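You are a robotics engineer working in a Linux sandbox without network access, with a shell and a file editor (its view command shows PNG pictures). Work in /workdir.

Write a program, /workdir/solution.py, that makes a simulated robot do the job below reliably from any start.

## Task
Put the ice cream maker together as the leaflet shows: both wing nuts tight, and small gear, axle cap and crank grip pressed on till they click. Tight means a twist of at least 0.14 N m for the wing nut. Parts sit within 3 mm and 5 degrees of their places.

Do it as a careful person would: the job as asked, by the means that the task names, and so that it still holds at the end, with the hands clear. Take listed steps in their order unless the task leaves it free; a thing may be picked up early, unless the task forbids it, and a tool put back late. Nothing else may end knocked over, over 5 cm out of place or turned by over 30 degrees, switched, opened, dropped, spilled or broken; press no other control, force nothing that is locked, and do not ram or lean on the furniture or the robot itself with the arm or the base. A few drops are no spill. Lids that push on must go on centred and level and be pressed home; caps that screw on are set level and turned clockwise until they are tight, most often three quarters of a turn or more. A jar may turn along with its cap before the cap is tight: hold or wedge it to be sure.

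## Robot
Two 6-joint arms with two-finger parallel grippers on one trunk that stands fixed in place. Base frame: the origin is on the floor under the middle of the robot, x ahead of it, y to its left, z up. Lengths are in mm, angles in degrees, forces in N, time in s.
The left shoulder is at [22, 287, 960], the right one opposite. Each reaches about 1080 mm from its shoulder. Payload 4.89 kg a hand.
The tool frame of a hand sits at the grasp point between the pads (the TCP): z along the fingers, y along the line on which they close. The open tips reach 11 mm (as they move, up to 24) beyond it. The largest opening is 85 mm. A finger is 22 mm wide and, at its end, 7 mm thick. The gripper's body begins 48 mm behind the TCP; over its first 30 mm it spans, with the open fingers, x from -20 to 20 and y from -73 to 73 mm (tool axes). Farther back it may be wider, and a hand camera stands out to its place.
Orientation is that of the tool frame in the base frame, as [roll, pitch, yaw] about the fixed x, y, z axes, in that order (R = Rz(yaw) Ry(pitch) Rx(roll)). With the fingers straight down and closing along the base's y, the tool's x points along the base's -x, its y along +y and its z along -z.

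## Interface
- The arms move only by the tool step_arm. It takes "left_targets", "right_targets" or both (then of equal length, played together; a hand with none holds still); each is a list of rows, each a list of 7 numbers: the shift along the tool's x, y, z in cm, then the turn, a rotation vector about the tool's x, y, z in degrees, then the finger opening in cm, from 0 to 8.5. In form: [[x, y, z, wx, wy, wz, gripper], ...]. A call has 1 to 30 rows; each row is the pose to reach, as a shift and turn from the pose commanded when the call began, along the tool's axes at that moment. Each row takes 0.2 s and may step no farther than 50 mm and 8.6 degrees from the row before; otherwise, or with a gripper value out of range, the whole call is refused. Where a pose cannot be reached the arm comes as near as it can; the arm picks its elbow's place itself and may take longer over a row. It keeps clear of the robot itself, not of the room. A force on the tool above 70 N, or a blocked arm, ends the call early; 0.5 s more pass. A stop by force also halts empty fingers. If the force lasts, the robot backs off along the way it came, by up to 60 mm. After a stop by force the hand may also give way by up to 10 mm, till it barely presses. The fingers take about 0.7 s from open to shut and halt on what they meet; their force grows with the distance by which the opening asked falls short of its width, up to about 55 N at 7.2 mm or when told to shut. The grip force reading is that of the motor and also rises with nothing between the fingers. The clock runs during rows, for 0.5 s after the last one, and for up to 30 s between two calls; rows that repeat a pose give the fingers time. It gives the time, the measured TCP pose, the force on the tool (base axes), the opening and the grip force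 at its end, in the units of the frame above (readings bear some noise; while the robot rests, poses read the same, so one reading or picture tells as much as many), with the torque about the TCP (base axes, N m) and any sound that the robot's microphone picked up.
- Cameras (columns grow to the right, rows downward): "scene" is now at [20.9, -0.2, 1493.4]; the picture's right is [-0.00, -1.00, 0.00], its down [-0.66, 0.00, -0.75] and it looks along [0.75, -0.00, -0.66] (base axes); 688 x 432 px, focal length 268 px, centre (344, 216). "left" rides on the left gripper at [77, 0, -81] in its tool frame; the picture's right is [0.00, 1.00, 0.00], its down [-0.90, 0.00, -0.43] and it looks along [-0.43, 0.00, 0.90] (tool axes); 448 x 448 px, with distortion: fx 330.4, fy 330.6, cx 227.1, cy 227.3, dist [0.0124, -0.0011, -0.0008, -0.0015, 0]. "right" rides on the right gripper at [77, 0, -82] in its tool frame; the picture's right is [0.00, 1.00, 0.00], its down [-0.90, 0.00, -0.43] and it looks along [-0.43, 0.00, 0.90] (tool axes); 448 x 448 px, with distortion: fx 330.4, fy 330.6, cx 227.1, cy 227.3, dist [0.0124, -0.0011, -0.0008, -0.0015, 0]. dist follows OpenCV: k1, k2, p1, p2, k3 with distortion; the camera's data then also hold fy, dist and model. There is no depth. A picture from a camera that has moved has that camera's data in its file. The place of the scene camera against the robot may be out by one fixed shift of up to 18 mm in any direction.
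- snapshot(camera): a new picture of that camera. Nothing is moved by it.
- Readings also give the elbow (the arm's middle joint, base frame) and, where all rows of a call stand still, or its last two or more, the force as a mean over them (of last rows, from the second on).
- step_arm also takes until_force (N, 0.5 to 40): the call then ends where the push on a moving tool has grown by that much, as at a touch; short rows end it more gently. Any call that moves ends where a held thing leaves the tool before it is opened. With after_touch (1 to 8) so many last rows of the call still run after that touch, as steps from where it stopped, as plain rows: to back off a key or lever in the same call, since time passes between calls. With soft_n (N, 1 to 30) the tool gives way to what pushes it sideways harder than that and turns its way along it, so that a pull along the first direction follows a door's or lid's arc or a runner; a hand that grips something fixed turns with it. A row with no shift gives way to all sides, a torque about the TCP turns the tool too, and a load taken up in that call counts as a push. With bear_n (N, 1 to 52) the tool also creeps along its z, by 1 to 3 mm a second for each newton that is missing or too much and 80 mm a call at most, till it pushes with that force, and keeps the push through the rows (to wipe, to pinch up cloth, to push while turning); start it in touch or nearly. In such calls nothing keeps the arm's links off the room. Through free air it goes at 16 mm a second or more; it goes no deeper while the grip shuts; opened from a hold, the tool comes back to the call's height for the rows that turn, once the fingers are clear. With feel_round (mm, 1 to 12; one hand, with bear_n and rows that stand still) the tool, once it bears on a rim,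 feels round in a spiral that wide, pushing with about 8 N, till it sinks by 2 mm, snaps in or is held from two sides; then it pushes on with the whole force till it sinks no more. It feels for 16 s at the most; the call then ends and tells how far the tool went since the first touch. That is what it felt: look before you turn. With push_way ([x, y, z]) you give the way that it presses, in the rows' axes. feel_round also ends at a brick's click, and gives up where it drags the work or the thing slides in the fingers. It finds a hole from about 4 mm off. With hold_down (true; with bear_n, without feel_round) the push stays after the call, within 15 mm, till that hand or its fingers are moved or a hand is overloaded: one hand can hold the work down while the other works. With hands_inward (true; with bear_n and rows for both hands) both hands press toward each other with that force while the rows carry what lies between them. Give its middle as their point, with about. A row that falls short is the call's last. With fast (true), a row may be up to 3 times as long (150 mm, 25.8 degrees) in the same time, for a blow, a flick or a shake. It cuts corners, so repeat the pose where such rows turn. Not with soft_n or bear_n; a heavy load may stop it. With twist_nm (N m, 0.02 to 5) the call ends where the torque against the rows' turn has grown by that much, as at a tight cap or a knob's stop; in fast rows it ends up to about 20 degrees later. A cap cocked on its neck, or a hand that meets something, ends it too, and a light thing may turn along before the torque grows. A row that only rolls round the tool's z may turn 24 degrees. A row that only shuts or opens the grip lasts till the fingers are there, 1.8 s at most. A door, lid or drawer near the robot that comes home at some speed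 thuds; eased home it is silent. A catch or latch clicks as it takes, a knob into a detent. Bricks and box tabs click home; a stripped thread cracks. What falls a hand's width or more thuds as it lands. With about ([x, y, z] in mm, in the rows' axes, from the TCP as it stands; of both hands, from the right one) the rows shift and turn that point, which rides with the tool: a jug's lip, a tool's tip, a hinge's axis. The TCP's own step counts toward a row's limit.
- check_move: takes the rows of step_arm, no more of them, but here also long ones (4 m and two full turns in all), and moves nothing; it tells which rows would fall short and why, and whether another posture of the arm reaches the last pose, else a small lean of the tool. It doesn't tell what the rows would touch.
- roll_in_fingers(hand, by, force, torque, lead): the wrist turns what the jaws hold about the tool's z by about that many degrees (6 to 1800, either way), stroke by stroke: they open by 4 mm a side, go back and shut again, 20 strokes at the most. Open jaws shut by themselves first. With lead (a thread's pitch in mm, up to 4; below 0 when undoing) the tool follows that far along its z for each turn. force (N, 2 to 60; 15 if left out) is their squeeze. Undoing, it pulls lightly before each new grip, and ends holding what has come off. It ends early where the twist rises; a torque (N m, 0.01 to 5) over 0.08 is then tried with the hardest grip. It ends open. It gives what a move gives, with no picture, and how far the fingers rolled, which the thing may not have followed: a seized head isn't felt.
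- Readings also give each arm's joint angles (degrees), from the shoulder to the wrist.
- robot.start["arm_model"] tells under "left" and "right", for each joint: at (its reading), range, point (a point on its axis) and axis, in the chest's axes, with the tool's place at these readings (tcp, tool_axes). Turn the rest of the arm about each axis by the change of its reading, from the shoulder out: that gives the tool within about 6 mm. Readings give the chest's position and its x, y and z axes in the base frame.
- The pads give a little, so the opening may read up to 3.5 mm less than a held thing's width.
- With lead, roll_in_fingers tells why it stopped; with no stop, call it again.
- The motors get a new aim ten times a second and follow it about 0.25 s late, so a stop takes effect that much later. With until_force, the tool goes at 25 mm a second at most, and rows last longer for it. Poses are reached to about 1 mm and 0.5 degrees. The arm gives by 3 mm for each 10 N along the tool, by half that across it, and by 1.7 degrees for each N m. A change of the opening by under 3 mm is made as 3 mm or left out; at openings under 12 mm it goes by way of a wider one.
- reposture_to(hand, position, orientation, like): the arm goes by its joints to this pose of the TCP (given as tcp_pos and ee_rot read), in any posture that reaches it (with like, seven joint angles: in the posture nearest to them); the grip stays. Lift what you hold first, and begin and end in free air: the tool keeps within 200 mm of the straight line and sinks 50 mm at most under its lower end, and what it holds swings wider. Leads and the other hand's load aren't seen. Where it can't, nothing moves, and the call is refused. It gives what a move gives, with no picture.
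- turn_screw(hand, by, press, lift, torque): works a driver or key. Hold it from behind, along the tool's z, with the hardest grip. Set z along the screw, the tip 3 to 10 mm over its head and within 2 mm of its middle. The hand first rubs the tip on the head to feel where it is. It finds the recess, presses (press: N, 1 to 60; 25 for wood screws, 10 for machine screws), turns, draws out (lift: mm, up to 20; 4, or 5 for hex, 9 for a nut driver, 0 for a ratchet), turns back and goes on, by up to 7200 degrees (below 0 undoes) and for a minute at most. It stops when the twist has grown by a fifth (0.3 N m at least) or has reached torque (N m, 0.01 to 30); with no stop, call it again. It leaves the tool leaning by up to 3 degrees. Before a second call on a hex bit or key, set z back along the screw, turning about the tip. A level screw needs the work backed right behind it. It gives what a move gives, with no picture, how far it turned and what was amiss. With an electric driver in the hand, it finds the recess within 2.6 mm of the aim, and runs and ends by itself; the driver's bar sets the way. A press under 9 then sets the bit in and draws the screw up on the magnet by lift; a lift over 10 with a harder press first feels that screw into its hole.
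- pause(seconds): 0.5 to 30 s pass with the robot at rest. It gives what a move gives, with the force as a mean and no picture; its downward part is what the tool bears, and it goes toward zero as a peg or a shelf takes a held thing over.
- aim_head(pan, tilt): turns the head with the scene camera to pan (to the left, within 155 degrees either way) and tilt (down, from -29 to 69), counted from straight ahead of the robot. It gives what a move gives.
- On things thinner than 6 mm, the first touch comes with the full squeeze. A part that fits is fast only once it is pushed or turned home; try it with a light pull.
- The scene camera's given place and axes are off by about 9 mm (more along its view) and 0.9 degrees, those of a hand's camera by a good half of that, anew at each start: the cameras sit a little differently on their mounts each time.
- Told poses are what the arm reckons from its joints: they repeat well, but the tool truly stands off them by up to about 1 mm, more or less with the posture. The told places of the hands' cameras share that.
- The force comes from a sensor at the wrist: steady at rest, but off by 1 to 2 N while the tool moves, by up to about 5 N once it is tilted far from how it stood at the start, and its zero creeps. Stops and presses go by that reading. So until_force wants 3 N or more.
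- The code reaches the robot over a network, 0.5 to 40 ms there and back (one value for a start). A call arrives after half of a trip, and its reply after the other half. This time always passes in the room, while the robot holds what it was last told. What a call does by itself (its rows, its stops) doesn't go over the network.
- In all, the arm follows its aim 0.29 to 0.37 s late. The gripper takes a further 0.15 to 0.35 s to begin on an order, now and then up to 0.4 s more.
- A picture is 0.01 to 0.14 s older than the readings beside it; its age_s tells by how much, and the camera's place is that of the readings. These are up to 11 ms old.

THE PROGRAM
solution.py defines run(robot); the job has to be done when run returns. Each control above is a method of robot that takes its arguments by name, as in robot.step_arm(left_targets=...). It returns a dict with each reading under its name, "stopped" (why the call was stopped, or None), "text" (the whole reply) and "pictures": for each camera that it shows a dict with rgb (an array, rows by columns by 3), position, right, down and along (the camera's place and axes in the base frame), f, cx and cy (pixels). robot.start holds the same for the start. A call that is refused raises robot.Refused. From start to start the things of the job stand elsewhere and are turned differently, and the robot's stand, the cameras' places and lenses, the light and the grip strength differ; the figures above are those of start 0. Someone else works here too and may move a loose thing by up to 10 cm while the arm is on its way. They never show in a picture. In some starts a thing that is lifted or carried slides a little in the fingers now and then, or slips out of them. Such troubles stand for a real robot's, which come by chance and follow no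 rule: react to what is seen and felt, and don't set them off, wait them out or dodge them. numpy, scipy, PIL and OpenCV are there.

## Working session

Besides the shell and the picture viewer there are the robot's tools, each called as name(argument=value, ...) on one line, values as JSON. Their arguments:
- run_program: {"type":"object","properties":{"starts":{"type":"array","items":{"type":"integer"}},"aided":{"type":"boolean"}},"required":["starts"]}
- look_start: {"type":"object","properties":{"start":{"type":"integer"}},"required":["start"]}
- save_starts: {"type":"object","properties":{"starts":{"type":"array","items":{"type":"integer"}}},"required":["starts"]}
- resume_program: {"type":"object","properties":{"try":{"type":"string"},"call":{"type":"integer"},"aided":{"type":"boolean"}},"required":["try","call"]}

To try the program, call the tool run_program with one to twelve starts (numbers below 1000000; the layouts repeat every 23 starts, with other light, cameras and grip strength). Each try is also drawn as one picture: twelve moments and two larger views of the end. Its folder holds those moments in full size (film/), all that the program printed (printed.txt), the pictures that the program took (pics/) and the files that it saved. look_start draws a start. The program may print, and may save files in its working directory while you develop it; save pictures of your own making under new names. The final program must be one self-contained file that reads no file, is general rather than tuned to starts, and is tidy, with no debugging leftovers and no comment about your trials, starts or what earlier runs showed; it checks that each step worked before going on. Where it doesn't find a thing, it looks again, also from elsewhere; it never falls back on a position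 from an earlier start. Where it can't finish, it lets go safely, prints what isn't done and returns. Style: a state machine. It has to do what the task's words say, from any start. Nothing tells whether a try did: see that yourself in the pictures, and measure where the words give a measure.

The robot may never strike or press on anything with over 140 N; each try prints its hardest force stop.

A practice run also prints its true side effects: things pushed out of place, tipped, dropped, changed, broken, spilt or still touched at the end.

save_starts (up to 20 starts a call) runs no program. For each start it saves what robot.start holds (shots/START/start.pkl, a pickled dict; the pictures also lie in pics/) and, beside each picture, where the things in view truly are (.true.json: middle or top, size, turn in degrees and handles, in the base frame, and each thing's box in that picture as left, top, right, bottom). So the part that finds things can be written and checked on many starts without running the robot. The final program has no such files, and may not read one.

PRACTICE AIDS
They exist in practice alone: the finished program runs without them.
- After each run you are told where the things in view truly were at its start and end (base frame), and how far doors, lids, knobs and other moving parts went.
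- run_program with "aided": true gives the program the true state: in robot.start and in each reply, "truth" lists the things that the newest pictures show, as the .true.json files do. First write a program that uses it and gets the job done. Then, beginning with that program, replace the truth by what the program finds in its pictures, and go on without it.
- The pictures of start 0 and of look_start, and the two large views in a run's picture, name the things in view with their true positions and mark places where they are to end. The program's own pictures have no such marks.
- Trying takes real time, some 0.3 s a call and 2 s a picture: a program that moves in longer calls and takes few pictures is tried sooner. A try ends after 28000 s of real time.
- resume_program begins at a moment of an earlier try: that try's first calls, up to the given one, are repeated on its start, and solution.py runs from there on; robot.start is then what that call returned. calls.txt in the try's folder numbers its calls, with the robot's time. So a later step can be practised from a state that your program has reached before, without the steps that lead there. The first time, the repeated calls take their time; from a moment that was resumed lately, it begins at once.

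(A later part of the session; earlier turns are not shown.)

```bash
cd /workdir && sed -n 1,260p src/90_assembly.py
```

```text
# ---------------------------------------------------------------- the state machine

MOST_SETBACKS = 14
MOST_SETBACKS = 8  #DEV
TIGHT, TIGHT_ENOUGH, FORK_SHUT, FORK_OPEN = 0.22, 0.18, 17.0, 44.0
MOST_PECKS = 13
BRIDGE_TWISTS = [0, 0.8, -0.8]
MESH_TWISTS = [0, *[side * 1.1 * k for k in range(1, 7) for side in (1, -1)]]


def likeliest(spots, misses):
    """Which of some spots about a hole's supposed middle is likeliest to be over it, after the misses."""
    holes = lattice((4, 4, 0), 0.25)

    def chances(points):
        return 0.9 / (1 + np.linalg.norm(np.reshape(points, (-1, 1, 3))[..., :2] - holes[:, :2], axis=2) ** 6)

    return np.argmax(chances(spots) @ ((1 + dot(holes, holes)) ** -2 * np.prod(1 - chances(misses), axis=0)))


class Assembly:
    """Each state is a method that returns the next one; trouble leads to recover."""

    def __init__(self, robot):
        self.robot, self.crew = robot, Crew(robot)
        self.link, self.scene = self.crew.link, None
        self.step, self.thing, self.hop, self.arm = None, None, None, None
        self.sureness, self.spin, self.onward = 0.0, 0.0, None
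        self.setbacks, self.hops, self.surveys = 0, 0, 0

    def run(self):
        state = self.find_table
        while state:
            log('==', state.__name__, self.step and self.step.title, 'call', CALLS[0], 'time', self.link.readings['time'])  #DEV
            try:
                state = state()
            except (Trouble, self.robot.Refused) as trouble:
                log('!! TROUBLE', repr(trouble))  #DEV
                self.setbacks, self.onward = self.setbacks + 1, getattr(trouble, 'onward', None)
                state = self.recover if self.setbacks < MOST_SETBACKS + 4 else self.report

    # ---- finding

    def find_table(self):
        """Finds the board roughly with the head's camera."""
        picture = self.robot.start['pictures']['scene']
        for pan in (0, 25, -25, None):
            middle, share = spot_board(View(picture, told_pose(picture)))
            if share > 0.45:
                self.scene = self.crew.scene = Scene(frame(middle))
                return self.survey
            if pan is not None:
                self.robot.aim_head(pan=pan, tilt=42)
                picture = self.link.snapshot('scene')
        return self.report

    def overview(self):
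        """Pictures of the whole board; the first ones also serve to calibrate the hands' cameras."""
        views = []
        for arm in self.crew.arms:
            self.arm = arm
            some = self.crew.survey(arm, (0, 25, -25)[self.surveys % 3])
            if not self.surveys:
                arm.correction = calibrate(some)
                for view in some:
                    view.pose = told_pose(view.picture) @ arm.correction
            views += some
        self.surveys += 1
        self.scene.refit_board(views)
        return views

    def survey(self):
        """Looks everywhere for the things that are missing."""
        views, scene = self.overview(), self.scene
        scene.search(views, scene.board[:3, 3], (230, 480))
        if scene.tub.pose is None or self.thing and self.thing.pose is None:
            raise Trouble('something is missing')
        scene.tub.pose = frame(scene.tub.pose[:3, 3], turn(UP, wrap(heading(scene.tub.pose[:3, 0]), 180)))
        return self.choose

    def get_bearings(self):
        """Finds the board and the machine anew, as a thing may be gone because all was pushed aside."""
        self.scene.refit_machine(self.overview())
        return self.choose

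    def undone(self):
        done = [thing.step for thing in self.scene.things if thing.fast] if self.scene else []
        return [step for step in STEPS if step not in done]

    def choose(self):
        """Takes up the first step of the leaflet that is not done."""
        if self.scene.tub.pose is None:
            return self.survey
        if not self.undone():
            return self.withdraw
        self.step = self.undone()[0]
        things = [t for t in self.scene.things if t.kind.name == self.step.name and t.step in (None, self.step)]
        self.thing = min(things, key=lambda t: (t.step is None, t.pose is None, t is not self.thing))
        if self.thing.step:
            return self.check
        return self.seek if self.thing.pose is None else self.look

    def seek(self):
        """Looks for a lost part around its last place, and then everywhere."""
        spot, self.thing.last_seen = self.thing.last_seen, None
        if spot is None:
            return self.survey
        spot = np.append(spot[:2], BOARD_TOP)
        self.scene.search(self.crew.views_of(spot, 120, 3, best_lean=22), spot, (150, 150))
        return self.seek if self.thing.pose is None else self.look

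    def look(self):
        """Finds the part's pose anew from close by."""
        thing = self.thing
        views = self.crew.views_of(thing.middle, thing.shape.radius, 2 + (len(thing.kind.rests) > 1), thing)
        self.scene.prepare(views, thing)
        fits = [one for ground in self.scene.grounds(thing) for one in (
            match(thing.kind, thing.middle, views, ground), settle_on(thing.kind, thing.pose, views, ground))]
        score, pose = max(fits, key=first)
        log('look', score, show(pose)); note('look', views, [(thing.shape, pose)]); truth(thing)  #DEV
        self.sureness = agreement(thing.shape, pose, views)
        if score < FOUND or self.sureness < SEEN:
            thing.lose(thing.middle)
            raise Trouble('the part is not where it was', self.get_bearings)
        thing.pose = pose
        return self.plan

    # ---- taking and leaving

    def rest(self):
        """How high the part's foot rests in the machine before it is fastened."""
        return self.step.seat[2] + self.step.proud

    def seat(self):
        """Where the part's foot belongs; the place of the crank grip turns with the wheel."""
        pose = self.scene.tub.pose @ frame(self.step.seat)
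        if self.step.name == 'grip':
            pose[:2, 3] = apply(self.scene.built('wheel').pose, (PIN_X, 0, 10))[:2]
        return pose

    def goals(self):
        """The poses in which the part may rest there."""
        return np.array([self.seat() @ frame(UP * self.step.proud, turn(UP, spin)) for spin in self.spins()])

    def spins(self):
        return range(0, 360, self.step.name != 'nut' and self.thing.kind.period or 15)

    def headroom(self):
        """How high over that rest the part is brought: just over its first gate, but clear of the studs."""
        return max(HOVER, self.step.gates[0][1] + 8) - self.rest()

    def plan(self):
        self.hop = plan_hop(self.crew.space(self.thing), self.crew.arms, self.thing, self.goals(), self.headroom() + 15)
        self.hops += 1
        log('plan', describe(self.thing), self.hop.price, self.hop.arm.name, 'w', self.hop.width, 'lean', tilt_of(self.hop.start @ self.hop.grasp @ frame(rotation=UPSIDE_DOWN)), 'to', self.hop.landing and show(self.hop.landing[0]))  #DEV
        if not np.isfinite(self.hop.price) or self.hops > 4 * len(STEPS):
            raise Trouble('no grasp suits the part')
        self.arm, self.thing.pose = self.hop.arm, self.hop.start
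        return self.pick

    def pick(self):
        arm, thing, hop = self.arm, self.thing, self.hop
        self.crew.travel(arm, backed(thing.pose @ hop.grasp, READY), hop.width + SPARE)
        view = arm.photograph()
        self.scene.prepare([view], thing)
        score, pose = track(thing.shape, thing.pose, [view], (2, 2, 0.15, 0.7, 0.7, 2), lattice((8, 8, 0), 1))
        log('ready', score, 'of', self.sureness, show(inverse(thing.pose) @ pose)); note('ready', [view], [(thing.shape, pose)]); truth(thing)  #DEV
        if score < 0.5 * self.sureness:
            raise Trouble('the part has moved')
        thing.pose, tool = pose, pose @ hop.grasp
        thing.failed_grasps.append(tool)
        if max(gap(arm.aim, backed(tool, READY))) > 2:
            arm.move(backed(tool, READY))
        if arm.creep(tool, 5, 4.5) > 3:
            raise Trouble('the fingers met something')
        if not self.link.readings['stopped']:
            arm.settle(tool)
        arm.grip(0)
        held = inverse(arm.pose) @ thing.pose
        jaws = held @ hop.grasp
        held = shifted(turned(held, swing(jaws[:3, 1], (0, 1, 0)), jaws[:3, 3]), (0, -jaws[1, 3], 0))
        thing.pose, thing.held, self.link.sounds = None, held, []
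        self.make_sure_of_load()
        if arm.shift(UP * 14, 5, until_force=15):
            raise Trouble('the part is caught')
        self.make_sure_of_load()
        return self.set_down if hop.landing else self.line_up

    def holding(self):
        return 0.4 * self.hop.width < self.arm.width < self.hop.width + 6

    def make_sure_of_load(self):
        if not self.holding():
            raise Trouble('the part is not in the hand')

    def let_go(self):
        """Opens the hand and draws it back; the part stays where it is."""
        arm, thing = self.arm, self.thing
        thing.pose, thing.held = arm.pose @ thing.held, None
        arm.grip(max(self.hop.width, arm.width) + SPARE)
        arm.move(arm.in_reach(backed(arm.aim, READY)), 15)

    def set_down(self):
        """Leaves the part on the mat, where a better grasp can be had."""
        arm, thing, space = self.arm, self.thing, self.crew.space()
        start, landing = self.hop.start, self.hop.landing
        ways = [landing] if landing else [(start, start), *landings(space, thing.kind, start[:3, :3])]
        tools = np.array([alike(way[0], thing.kind.period) @ inverse(thing.held) for way in ways])
        prices = tool_prices(space, [arm], tools.reshape(-1, 4, 4), self.hop.width, 'leave')[0]
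        prices += [(way[0][2, 3] - BOARD_TOP) / 10 for way in ways for _ in tools[0]]
        way, spin = np.unravel_index(np.argmin(prices), tools.shape[:2])
        tool = tools[way, spin]
        self.crew.travel(arm, shifted(tool, UP * 22))
        self.make_sure_of_load()
        arm.creep(shifted(tool, UP * -3), 2.5, 4)
        log('set down', show(arm.pose @ thing.held))  #DEV
        self.let_go()
        thing.pose = ways[way][1]
        return self.choose if self.setbacks < MOST_SETBACKS else self.withdraw

    # ---- building in

    def sight(self, base):
        """Refits the part in the hand, the machine and the part of it that comes next from a new picture."""
        self.make_sure_of_load()
        view = self.arm.photograph()
        if self.scene.refit_held(self.thing, view) < GLIMPSED and self.thing.shape.radius < 30:
            raise Trouble('the part sits badly in the hand')
        self.scene.refit_machine([view])
        if base is not self.scene.tub:
            self.scene.refit_part(base, [view])

    def line_up(self):
        """Holds the part over its place, turned as suits the arm best."""
        for again in range(3):
            tools = self.goals() @ inverse(self.thing.held)
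            prices = tool_prices(self.crew.space(), [self.arm], tools, self.hop.width, 'build', self.headroom())[0]
            prices += [gap(tool, self.arm.pose)[1] / (30 if again else 300) for tool in tools]
            if not np.isfinite(prices.min()):
                raise Trouble('this grasp does not suit the machine')
            self.spin, hover = self.spins()[np.argmin(prices)], shifted(tools[np.argmin(prices)], UP * self.headroom())
            if again and max(gap(self.arm.pose, hover)) < 5:
                break
            self.crew.travel(self.arm, hover)
            self.sight(self.scene.built(self.step.gates[0][0]))
        return self.insert

    def foot(self):
        """The height of the foot of the part in the hand over the tub's."""
        return (self.arm.pose @ self.thing.held - self.scene.tub.pose)[2, 3]

    def centred(self, base, height, twist=0):
        """The pose of the part with its foot at a height, centred on a part of the machine."""
        tub, spin = self.scene.tub.pose, self.spin + twist
        if self.step.name == 'wheel':
            spin -= wrap(heading(self.scene.built('gear').pose[:3, 0]) - heading(tub[:3, 0]), 36) * 10 / 28
        if base.kind.name == 'gear':
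            spot = (self.arm.pose @ self.thing.held)[:3, 3]
        else:
            spot = apply(base.pose, np.subtract((*self.step.seat[:2], height), base.step.seat if base.step else 0))
```

```bash
cd /workdir && sed -n 261,500p src/90_assembly.py; cat src/99_dev.py; cat dev/build.py dev/ed.py dev/t_leaf.py
```

```text
        return frame((*spot[:2], tub[2, 3] + height), tub[:3, :3] @ turn(UP, spin))

    def pass_gate(self, base, height, floor):
        """Lowers the part through a gate; where it lands on a rim, it tries the spots around."""
        arm, thing, misses, meshing = self.arm, self.thing, [], base.kind.name == 'gear'
        through, bottom = height - min(4.5, 0.55 * (height - floor)), floor - 4 * (floor < self.rest() + 1)
        twists = MESH_TWISTS if meshing else BRIDGE_TWISTS if self.step.name == 'bridge' else [0]
        if self.foot() > height + 14:
            if arm.creep(self.centred(base, height + 7) @ inverse(thing.held), 5, 5) > 4:
                raise Trouble('the part met something on its way down')
            self.sight(base)
        for attempt, twist in zip(range(MOST_PECKS), itertools.cycle(twists)):
            if self.foot() < through:
                return
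            if attempt in (2, 6) and not meshing:
                arm.shift(UP * 4, 4)
                self.sight(base)
            goal = self.centred(base, max(self.foot(), height + 2.5), twist)
            if gap(goal, arm.pose @ thing.held)[1] > (1 if len(twists) == 1 else 0.45):
                arm.move(goal @ inverse(thing.held))
            off = (arm.pose @ thing.held - goal)[:3, 3]
            steps = lattice((3, 3, 0), 1) * (not meshing) - off.round() * (1, 1, 0)
            tried = [(tool @ thing.held - goal)[:3, 3] for tool, other in misses if other == twist]
            arm.peck(steps[likeliest(off + steps, tried)], max(-off[2].round(), 0), self.foot() - bottom, 4)
            log('peck', attempt, 'off', (arm.pose @ thing.held - goal)[:2, 3], 'foot', self.foot(), 'gate', height)  #DEV
            self.make_sure_of_load()
            misses.append((arm.pose, twist))
            if self.foot() > through and not meshing:
                arm.shift(UP * (through - 2 - self.foot()), 1.5, until_force=10)
                log('  push', (arm.pose @ thing.held - goal)[:2, 3], 'foot', self.foot())  #DEV
        if self.foot() > through:
            raise Trouble('the part finds no way in')

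    def insert(self):
        gates, rest = self.step.gates, self.rest()
        for (name, height), floor in zip(gates, [height + 6 for _, height in gates[1:]] + [rest]):
            self.pass_gate(self.scene.built(name), height, floor)
        if self.foot() > rest + 1.5 or not self.link.readings['stopped']:
            self.arm.shift(UP * (rest - 8 - self.foot()), 2, until_force=6)
        log('seated', self.foot(), 'of', rest)  #DEV
        self.make_sure_of_load()
        self.let_go()
        self.note_in_place(self.thing.pose)
        return self.check

    def note_in_place(self, pose):
        self.thing.pose = upright(frame((*pose[:2, 3], self.scene.tub.pose[2, 3] + self.rest()), pose[:3, :3]))
        self.thing.step, self.thing.failed_grasps = self.step, []

    # ---- fastening

    def best_hand(self, tools, prices):
        """Makes the arm with the cheapest of some tool poses the working one, and gives that pose."""
        arm, best = np.unravel_index(np.argmin(prices), prices.shape)
        if not np.isfinite(prices.min()):
            raise Trouble('no hand gets there')
        self.arm = self.crew.arms[arm]
        return tools[best]

    def fork_point(self):
        return apply(self.scene.built('bridge').pose, (*self.step.seat[:2], 15))

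    def screw(self):
        """Turns the nut down by half turns: with the fingers as a loose fork about its wings, at last in a grip."""
        arms, nut = self.crew.arms, self.thing
        forks = np.array([backed(frame(rotation=tool_axes(heading(self.fork_point() - arm.base), lean)), 22)
                          for arm in arms for lean in range(9)])
        tools = frame(self.fork_point()) @ forks
        fork = self.best_hand(forks, np.array([arm.strain(tools) + 30 * (1 + tools[:, 2, 2]) + (arm is not self.arm) / 3
                                               for arm in arms]))
        arm, start = self.arm, (heading(nut.pose[:3, 0] @ fork[:3, :3]) + 125) % 180 - 125

        def over_wings(height):
            return arm.in_reach(frame(self.fork_point() + UP * height) @ fork @ frame(rotation=turn(UP, start)))

        def rolled():
            return heading(arm.pose[:3, 0] @ fork[:3, :3])

        self.crew.travel(arm, over_wings(35), FORK_OPEN)
        view = arm.photograph()
        self.scene.refit_machine([view])
        self.scene.refit_part(self.scene.built('bridge'), [view])
        arm.move(over_wings(22), rest=0)
        if arm.creep(over_wings(0), 4, 5) > 3:
            raise Trouble('the fingers met something')
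        arm.settle(over_wings(0))
        loose_strokes, twist = min(2 * (nut.pose[2, 3] - self.seat()[2, 3]) - 3, 10), 0
        log('screw lean', tilt_of(fork @ frame(rotation=UPSIDE_DOWN)), 'loose', loose_strokes)  #DEV
        for stroke in range(17):
            slack = arm.reading('ft_torque')[2]
            arm.opening, pace, end = (FORK_SHUT, 23.9, 95) if stroke < loose_strokes else (0, 9.5, 85)
            while rolled() < end - 5 and not twist:
                if not arm.roll(end - rolled(), pace, twist_nm=0.1):
                    break
                twist = self.tighten(slack)
            log('stroke', stroke, 'angle', rolled(), 'twist', twist)  #DEV
            arm.opening = FORK_OPEN
            if twist:
                break
            arm.roll(-95 - end, 23.9)
        arm.grip(FORK_OPEN)
        arm.shift(UP * 35, 15)
        nut.fast = twist > TIGHT_ENOUGH
        if not nut.fast:
            raise Trouble('the nut is not tight')
        return self.check

    def tighten(self, slack):
        """Turns on in small steps and gives the greatest twist, or 0 if the nut still runs freely."""
        twists, self.arm.opening = [], 0
        for step in range(13):
            self.arm.roll(3.5, 4)
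            twist = self.arm.reading('ft_torque')[2] - slack
            twists += [twist] * bool(twist > 0.085)
            if twist > TIGHT or len(twists) > 6 or step > 5 and not twists:
                break
        return max(twists) if len(twists) > 2 or twist > TIGHT else 0

    def press(self):
        """Presses on the part's top with the edge of the fingers, harder and harder, till it clicks."""
        thing, opening = self.thing, 14.0 * (self.step.name == 'gear')
        top = apply(thing.pose, (0, 0, thing.shape.vertices[:, 2].max()))
        edges = [frame(-axes @ (9.5 * np.sign(lean), 0, fingertip(opening)), axes)
                 for lean in range(-52, 53, 8) if abs(lean) > 8 for axes in [tool_axes(way, lean) for way in ROUND]]
        tools = frame(top + UP * 2) @ np.array(edges)
        prices = tool_prices(self.crew.space(thing), self.crew.arms, tools, opening - SPARE, 'take')
        prices += [[gap(tool, arm.pose)[1] / 200 + (arm is not self.arm) for tool in tools] for arm in self.crew.arms]
        touch, arm = shifted(self.best_hand(edges, prices), top), self.arm
        self.crew.travel(arm, shifted(touch, UP * 30), opening)
        arm.move(shifted(touch, UP * 8))
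        slack = arm.reading('wrist_force')
        arm.move(shifted(touch, UP * -4), 1.5, until_force=3.5)
        for force in np.linspace(0, self.step.press, 11)[1:]:
            if self.link.heard('snap') or (touch - arm.pose)[2, 3] > self.step.proud + 5:
                break
            arm.bear(self.thrust() * force - (arm.reading('wrist_force') - slack))
        arm.shift(UP * 50, 15)
        if not self.link.heard('snap'):
            raise Trouble('the part did not click')
        return self.check

    def thrust(self):
        """The way a pressed part pushes back; the grip is pressed toward the axle lest it lever the cap off."""
        if self.step.name != 'grip':
            return UP
        return UP + 0.35 * self.scene.built('wheel').pose[:3, 0]

    # ---- checking

    def heed_sounds(self):
        """A click tells that the part is fast, and a pop that the axle cap is no longer."""
        if self.step.press and self.link.heard('snap'):
            self.thing.fast = True
        if self.link.heard('pop') and self.step.name == 'grip':
            self.scene.built('cap').fast = False
        self.link.sounds = []

    def find_in_machine(self, views):
        """The agreement and the pose of the part at its seat, where it may also sit high or cocked."""
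        shape, seat = self.thing.shape, frame(self.seat()[:3, 3], upright(self.thing.pose)[:3, :3])
        turns = set(np.linspace(-0.5, 0.5, 13)[1:] * (self.thing.kind.period % 360))
        self.scene.prepare(views, self.thing)
        score, pose = track(shape, seat, views, (1, 1, 0.5, 1, 1, 3), lattice((3, 3, 6), 1) + UP * 6,
                            spun(seat, UP, turns, seat[:3, 3]))
        if score < 0.4 and not self.thing.fast:
            angles = np.arange(1, 4) * min(15, 300 / shape.radius)
            cocked = [one for axis in circle(1, 8) for one in spun(seat, (*axis, 0), angles, apply(seat, shape.middle))]
            score, pose = track(shape, pose, views, (1, 1, 1, 1, 1, 3), lattice((6, 6, 6), 1.5) + UP * 6, cocked,
                                (0.1, 0.1))
        return score, pose

    def check(self):
        """Looks whether the part sits where it should, and has it fastened if it is not fast yet."""
        thing, step = self.thing, self.step
        self.heed_sounds()
        views = self.crew.views_of(thing.middle, thing.shape.radius, 2, thing, arm=self.arm, best_lean=46)
        if not self.scene.refit_machine(views):
            raise Trouble('the machine is not where it was', self.get_bearings)
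        score, pose = self.find_in_machine(views)
        off = (pose - self.seat())[:3, 3]
        log('check', score, 'off', off, 'tilt', tilt_of(pose), 'yaw', heading(pose[:3, 0])); note('check', views, [(thing.shape, pose)]); truth(thing)  #DEV
        if score > SEEN:
            thing.pose = pose
        if thing.fast:
            return self.choose
        if score < SEEN:
            thing.lose(self.seat()[:3, 3])
            raise Trouble('the part is not in the machine')
        if np.hypot(*off[:2]) > 3 or off[2] > step.proud + 2.5 or tilt_of(pose) > 5:
            thing.step, self.sureness = None, score
            raise Trouble('the part is out of place', self.plan)
        thing.fast = not step.proud
        return self.choose if thing.fast else self.press if step.press else self.screw

    # ---- trouble and the end

    def recover(self):
        """Gets the hand clear, with its part set down safely, and starts the step again."""
        arm, thing, onward = self.arm, self.thing, self.onward or self.choose
        if thing and thing.held is not None:
            if self.holding():
                self.hop = self.hop._replace(landing=None)
                if not arm.shift(UP * 35, 5, until_force=15):
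                    return self.set_down
                self.let_go()
            else:
                pose = arm.pose @ thing.held
                thing.lose(apply(pose, thing.shape.middle))
                if np.hypot(*(pose - self.goals()[0])[:2, 3]) < 12:
                    self.note_in_place(pose)
                    onward = self.check
                arm.grip(max(self.hop.width, arm.width) + SPARE)
        if arm and arm.pose[2, 3] < BOARD_TOP + 220:
            arm.move(arm.in_reach(backed(arm.pose, 40)), 10, until_force=15)
        return onward if self.setbacks < MOST_SETBACKS else self.withdraw

    def withdraw(self):
        self.crew.park(*self.crew.arms)
        return self.report

    def report(self):
        if self.undone():
            print('Not done:', ', '.join(step.title for step in self.undone()))
        return None


def run(robot):
    Assembly(robot).run()
def truth(thing): LOG.append('    truth ' + '; '.join('%s %s yaw %s tilt %s z %s' % (t['name'], t['centre'], t['yaw'], t['tilt'], t['foot_top_z']) for t in TRUTH.get('now') or [] if t['name'].endswith((thing.kind.name, 'tub'))))  #DEV
class Counted:  #DEV
    def __init__(s, r): s.r, s.start, s.Refused = r, r.start, r.Refused  #DEV
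    def __getattr__(s, k):  #DEV
        def call(**a):  #DEV
            o = getattr(s.r, k)(**a); CALLS[0] += 1  #DEV
            if k == 'snapshot': TRUTH['now'] = o.get('truth')  #DEV
            return o  #DEV
        return call  #DEV
def run(robot):  #DEV
    import pickle, traceback, time  #DEV
    job = Assembly(Counted(robot)); t0 = time.process_time()  #DEV
    try: job.run()  #DEV
    except Exception: LOG.append(traceback.format_exc()); print(LOG[-1][-600:])  #DEV
    print('setbacks', job.setbacks, 'cpu', round(time.process_time() - t0), [l[11:70] for l in LOG if l.startswith('!!')])  #DEV
    open('log.txt', 'w').write('\n'.join(LOG)); pickle.dump(NOTES, open('notes.pkl', 'wb'))  #DEV
"""build.py [final]: joins src/*.py into solution.py; 'final' strips the #DEV lines."""
import sys,glob
final='final' in sys.argv; out=''
for f in sorted(glob.glob('/workdir/src/*.py')):
    t=''.join(l for l in open(f) if not(final and l.rstrip().endswith('#DEV'))).strip('\n')
    if t: out+=('\n\n\n' if out else '')+t
open('/workdir/solution.py','w').write(out+'\n'); compile(out,'solution.py','exec'); print(out.count('\n')+1,'lines')
def sub(path, old, new, count=1):
    path='/workdir/src/'+path; s=open(path).read()
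    assert s.count(old)>=1, (path, old)
    open(path,'w').write(s.replace(old,new,count))
def between(path, a, b, new):
    path='/workdir/src/'+path; s=open(path).read(); i=s.index(a); j=s.index(b,i) if b else len(s)
    open(path,'w').write(s[:i]+new+s[j:])
exec(open('/workdir/dev/resurvey.py').read().split("if __name__")[0])
cv2.setNumThreads(1)
def log(*a): pass
LEAFLET=Shape(placed(box((0,1),(-210,210),(0,297)),frame(UP*4.5,turn((0,1,0),29.3))))
def slab(shape, views, pose):
    for reach, angles in (((110, 0, 0), np.arange(-20, 20.1, 0.5)), ((4, 130, 0), [0])):
        shifts = lattice(reach, 1.5)
        slid = [(slide(shape, start, views, shifts, 120), start) for start in spun(pose, UP, angles, pose[:3, 3])]
        scores, start = max(slid, key=lambda pair: pair[0].max())
        pose = shifted(start, shifts[np.argmax(scores)])
    return fit(shape, pose, views, (5, 5, 0.3, 0.02, 0.02, 2), count=300)
runs=sorted(glob.glob('/workdir/runs/02[4-7]_*'))[int(sys.argv[1])::2]
for run in runs:
    V,scene=survey_of(os.path.basename(run)); B=scene.board; g=B@frame((265,0,-9))
    t0=time.time(); p=slab(LEAFLET,V,g); t1=time.time()
    s,q=track(LEAFLET,g,V,(3,3,.3,.02,.02,1),lattice((60,130,0),4),spun(g,UP,np.arange(-18,19,1.5),g[:3,3])); t2=time.time()
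    print(run[-3:],int(run.split('start')[1])%23,'%.2f'%agreement(LEAFLET,p,V),(p-B)[:2,3].round(),'%.0f'%heading(p[:3,0]),'| %.2f'%s,(q-B)[:2,3].round(),'%.0f'%heading(q[:3,0]),'%.0fs %.0fs'%(t1-t0,t2-t1),flush=True)
```

```bash
cd /workdir && grep -n "screw lean\|TROUBLE\|stroke .* twist 0\.\|== screw" runs/027_start164/log.txt | head -30; cat dev/c.sh
```

```text
181:!! TROUBLE Trouble('the move was cut short: stopped in row 5 (right hand): the held thing left the tool; the commanded pose is now the measured one')
296:== screw left wing nut call 186 time 413.4
302:screw lean 8.0 loose 10
350:stroke 13 angle -18.87 twist 0.18
353:!! TROUBLE Trouble('the nut is not tight')
363:== screw left wing nut call 231 time 533.1
369:screw lean 8.0 loose -2.79
381:stroke 0 angle -8.14 twist 0.22
434:== screw right wing nut call 278 time 609.7
440:screw lean 0.0 loose 10
482:stroke 12 angle 40.25 twist 0.25
#!/bin/bash
# c.sh RUN FROM,TO : compact log lines by number
sed -n "$2p" $(ls -d /workdir/runs/$1* | tail -1)/log.txt | grep -v '  track' | sed -e 's/; ice cream maker tub.*//' -e 's/ hand): the force on the tool changed.*/ TOUCH/' -e 's/in row \([0-9]*\) (\(left\|right\)/r\1/' -e 's/, /,/g' -e "s/'//g" -e 's/\.0\b//g' -e 's/until_force: /uf/' -e 's/  */ /g' -e "${T:+#}s/T\[[^]]*\] //" | cut -c1-${3:-150}
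```

```bash
cd /workdir && T=1 dev/c.sh 027_start164 336,382 170; echo; T=1 dev/c.sh 027_start164 470,486 170
```

```text
 . 213 [499] l n20 {twist_nm: 0.1} p[886.8,25.8,904.3] F[1.9,2.9,0.8] T[-0.18,0.25,0.05] w13.7 
stroke 11 angle 85.01 twist 0
 . 214 [502.1] l n9 p[887.5,25.4,904.4] F[0.2,0.5,-0.1] T[-0.09,0,0] w44.5 
 . 215 [509.3] l n20 {twist_nm: 0.1} p[887.4,26.1,904.5] F[1.7,3.3,0.5] T[-0.11,0.31,0.01] w13.7 
stroke 12 angle 85.21 twist 0
 . 216 [512.3] l n9 p[887,25.3,903.9] F[0,0.6,-0.1] T[-0.1,-0.04,0] w44.1 
 . 217 [515.4] l n20 {twist_nm: 0.1} p[886.9,25.7,903.7] F[1.3,0,0.1] T[0.28,0,-0.11] w13.7 r8 hand): the torque grew by the amount asked; the commanded pose is now the m
 . 218 [516.4] l n2 p[887,25.9,903.7] F[1,0.1,0.6] T[0,0,0.13] w13.7 
 . 219 [517.4] l n2 p[887,25.9,903.7] F[1.2,-0.5,0.4] T[0.17,0.01,0.16] w13.7 
 . 220 [518.4] l n2 p[886.9,25.9,903.9] F[2.5,-0.9,0.7] T[-0.01,0.13,0.17] w13.1 
 . 221 [519.4] l n2 p[886.9,25.4,904] F[2.5,-1.3,0.4] T[-0.08,0.1,0.15] w13.1 
 . 222 [520.4] l n2 p[887.1,25.2,904.3] F[2.2,-2.7,0.5] T[-0.11,0.01,0.16] w13.1 
 . 223 [521.4] l n2 p[886.9,24.9,904.5] F[1.5,-3.1,0] T[-0.18,-0.06,0.18] w13.1 
 . 224 [522.4] l n2 p[887.1,24.5,904.6] F[1.8,-3.3,-0.1] T[-0.22,-0.01,0.18] w13.1 
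stroke 13 angle -18.87 twist 0.18
 . 225 [524.2] l n2 p[887.1,24.1,904.6] F[0.3,0.5,0.3] T[-0.07,0.03,0.01] w44.1 
 . 226 [525.7] l n4 p[886.7,26.6,938.9] F[0.1,0.8,-0.1] T[-0.12,-0.01,-0.02] w44.1 
!! TROUBLE Trouble(the nut is not tight)
== recover left wing nut call 226 time 525.7
 . 227 [528.1] l n6 {uf15} p[882,29.9,978.5] F[0.5,0.4,-0.7] T[-0.08,0.03,-0.01] w44.1 
== choose left wing nut call 227 time 528.1
== check left wing nut call 227 time 528.1
 . 228 [530.2] l n4 p[849.2,28.1,979.2] F[0.2,0.8,0] T[-0.12,0,-0.05] w85.1 
 . 230 [533.1] l n11 p[872.2,62.3,978.8] F[0.3,0.8,0.3] T[-0.1,0.04,0] w85.1 
machine 0.54 [880.4 -50.9 759. ] tilt 0 yaw -7.8 #48
check 0.58 off [-0.02 -0.34 0.11] tilt 1.75 yaw -162.7 #49
 truth wing nut [890,22,885] yaw 17 tilt 0 z [876,894]; wing nut [680,163,759] yaw 117 tilt 0 z [750,768]
== screw left wing nut call 231 time 533.1
 . 232 [537.1] l n14 p[887.2,24,939.2] F[0.2,0.7,0.6] T[-0.1,0.03,0] w44.1 
machine 0.46 [880.7 -51.4 759. ] tilt 0 yaw -7.8 #50
 base bridge 0.63 [ -0. -0.1 108.2] tilt 0.2 yaw 0.3 #51
 . 234 [538.1] l n1 p[887.2,22.8,926.7] F[0.6,0.8,0.4] T[-0.12,0.06,0] w44.1 
 . 235 [540.1] l n7 {uf5} p[887.7,23.2,904.7] F[0.3,0.9,0.2] T[-0.12,0.03,0] w44.1 
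screw lean 8 loose -2.79
 . 236 [541.7] l n15 {twist_nm: 0.1} p[887.4,23.1,904.5] F[-0.2,-0.2,0.9] T[0.06,0,-0.17] w14.1 r3 hand): the torque grew by the amount asked; the commanded pose is now t
 . 237 [542.7] l n2 p[887.2,23.2,904.5] F[0.1,0.1,0.2] T[-0.1,-0.01,0.09] w14.1 
 . 238 [543.7] l n2 p[887.3,23.1,904.6] F[0.2,0.4,0.4] T[-0.1,-0.04,0.05] w14.1 
 . 239 [544.7] l n2 p[887.2,23.1,904.6] F[1.5,-0.5,0.3] T[-0.01,0.1,0.02] w13.7 
 . 240 [545.7] l n2 p[887.3,23.2,904.6] F[-2.2,1.4,0.6] T[-0.02,0,0.03] w13.1 
 . 241 [546.7] l n2 p[887.5,23.1,904.7] F[1.6,-0.6,0.4] T[-0.02,0.02,0.2] w13.1 
 . 242 [547.7] l n2 p[887.6,23.1,904.7] F[1.7,-0.9,0.1] T[0.12,-0.09,0.22] w13.1 
 . 243 [548.7] l n2 p[887.7,21.9,904.9] F[1.9,-2.4,0.1] T[-0.13,0.04,0.18] w13.1 
 . 244 [549.7] l n2 p[887.9,21.1,904.9] F[1.7,-3.5,1.1] T[-0.15,-0.01,0.16] w13.1 
 . 245 [550.7] l n2 p[887.5,21.4,905.1] F[1.2,-3.6,0.5] T[-0.18,0.15,0.17] w12.7 
 . 246 [551.7] l n2 p[887.7,21.1,905.1] F[1.7,-4.4,0.5] T[-0.27,-0.13,0.2] w12.7 
stroke 0 angle -8.14 twist 0.22
 . 247 [554.3] l n2 p[887.5,20.7,905.2] F[0.3,0.2,0.3] T[-0.02,0.02,0.01] w44.1 

 . 302 [679.2] r n9 p[850.1,-123,903.8] F[-0.2,-0.2,0.1] T[0.02,-0.03,-0.01] w44.1 
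 . 303 [685.2] r n20 {twist_nm: 0.1} p[849.7,-124.5,903.6] F[-1.6,-3.9,0.9] T[0.02,-0.1,0] w13.1 
stroke 10 angle 85.45 twist 0
 . 304 [688.2] r n9 p[849.9,-123.2,903.6] F[0.4,0,0.1] T[-0.01,0.04,-0.02] w44.1 
 . 305 [695.5] r n20 {twist_nm: 0.1} p[850.1,-124.5,903.6] F[-0.2,-3,0.8] T[0.02,0.08,-0.02] w13.1 
stroke 11 angle 85.25 twist 0
 . 306 [698.5] r n9 p[849.9,-123.8,903.2] F[-0.2,-0.1,0.2] T[0.01,-0.03,0] w44.1 
 . 307 [703.1] r n20 {twist_nm: 0.1} p[850.2,-124.1,903.6] F[-0.6,-0.6,0.5] T[-0.07,-0.04,-0.14] w12.7 r15 hand): the torque grew by the amount asked; the commanded pose 
 . 308 [704.1] r n2 p[850.2,-124.1,903.6] F[0,-0.1,0.8] T[-0.03,-0.02,0.17] w12.7 
 . 309 [705.1] r n2 p[850.1,-124.1,903.5] F[-0.4,-0.6,0.3] T[-0.03,-0.06,0.17] w12.7 
 . 310 [706.1] r n2 p[850.1,-124.1,903.5] F[-0.6,-1.1,0.8] T[0.11,0.02,0.21] w12.7 
 . 311 [707.1] r n2 p[850.1,-124.1,903.5] F[-1,-0.2,0.7] T[0.05,-0.03,0.25] w12.7 
stroke 12 angle 40.25 twist 0.25
 . 312 [708.5] r n2 p[850,-124.1,903.5] F[0.1,-0.3,0.4] T[0.06,0,-0.01] w44.1 
 . 313 [709.9] r n4 p[850.1,-124,939.2] F[-0.1,-0.5,0.7] T[0.08,-0.02,-0.01] w44.1 
== check right wing nut call 313 time 709.9
 . 314 [711.7] r n5 p[810.4,-110.4,979] F[0.9,0.3,0.3] T[-0.01,0.13,-0.02] w85.1 
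```

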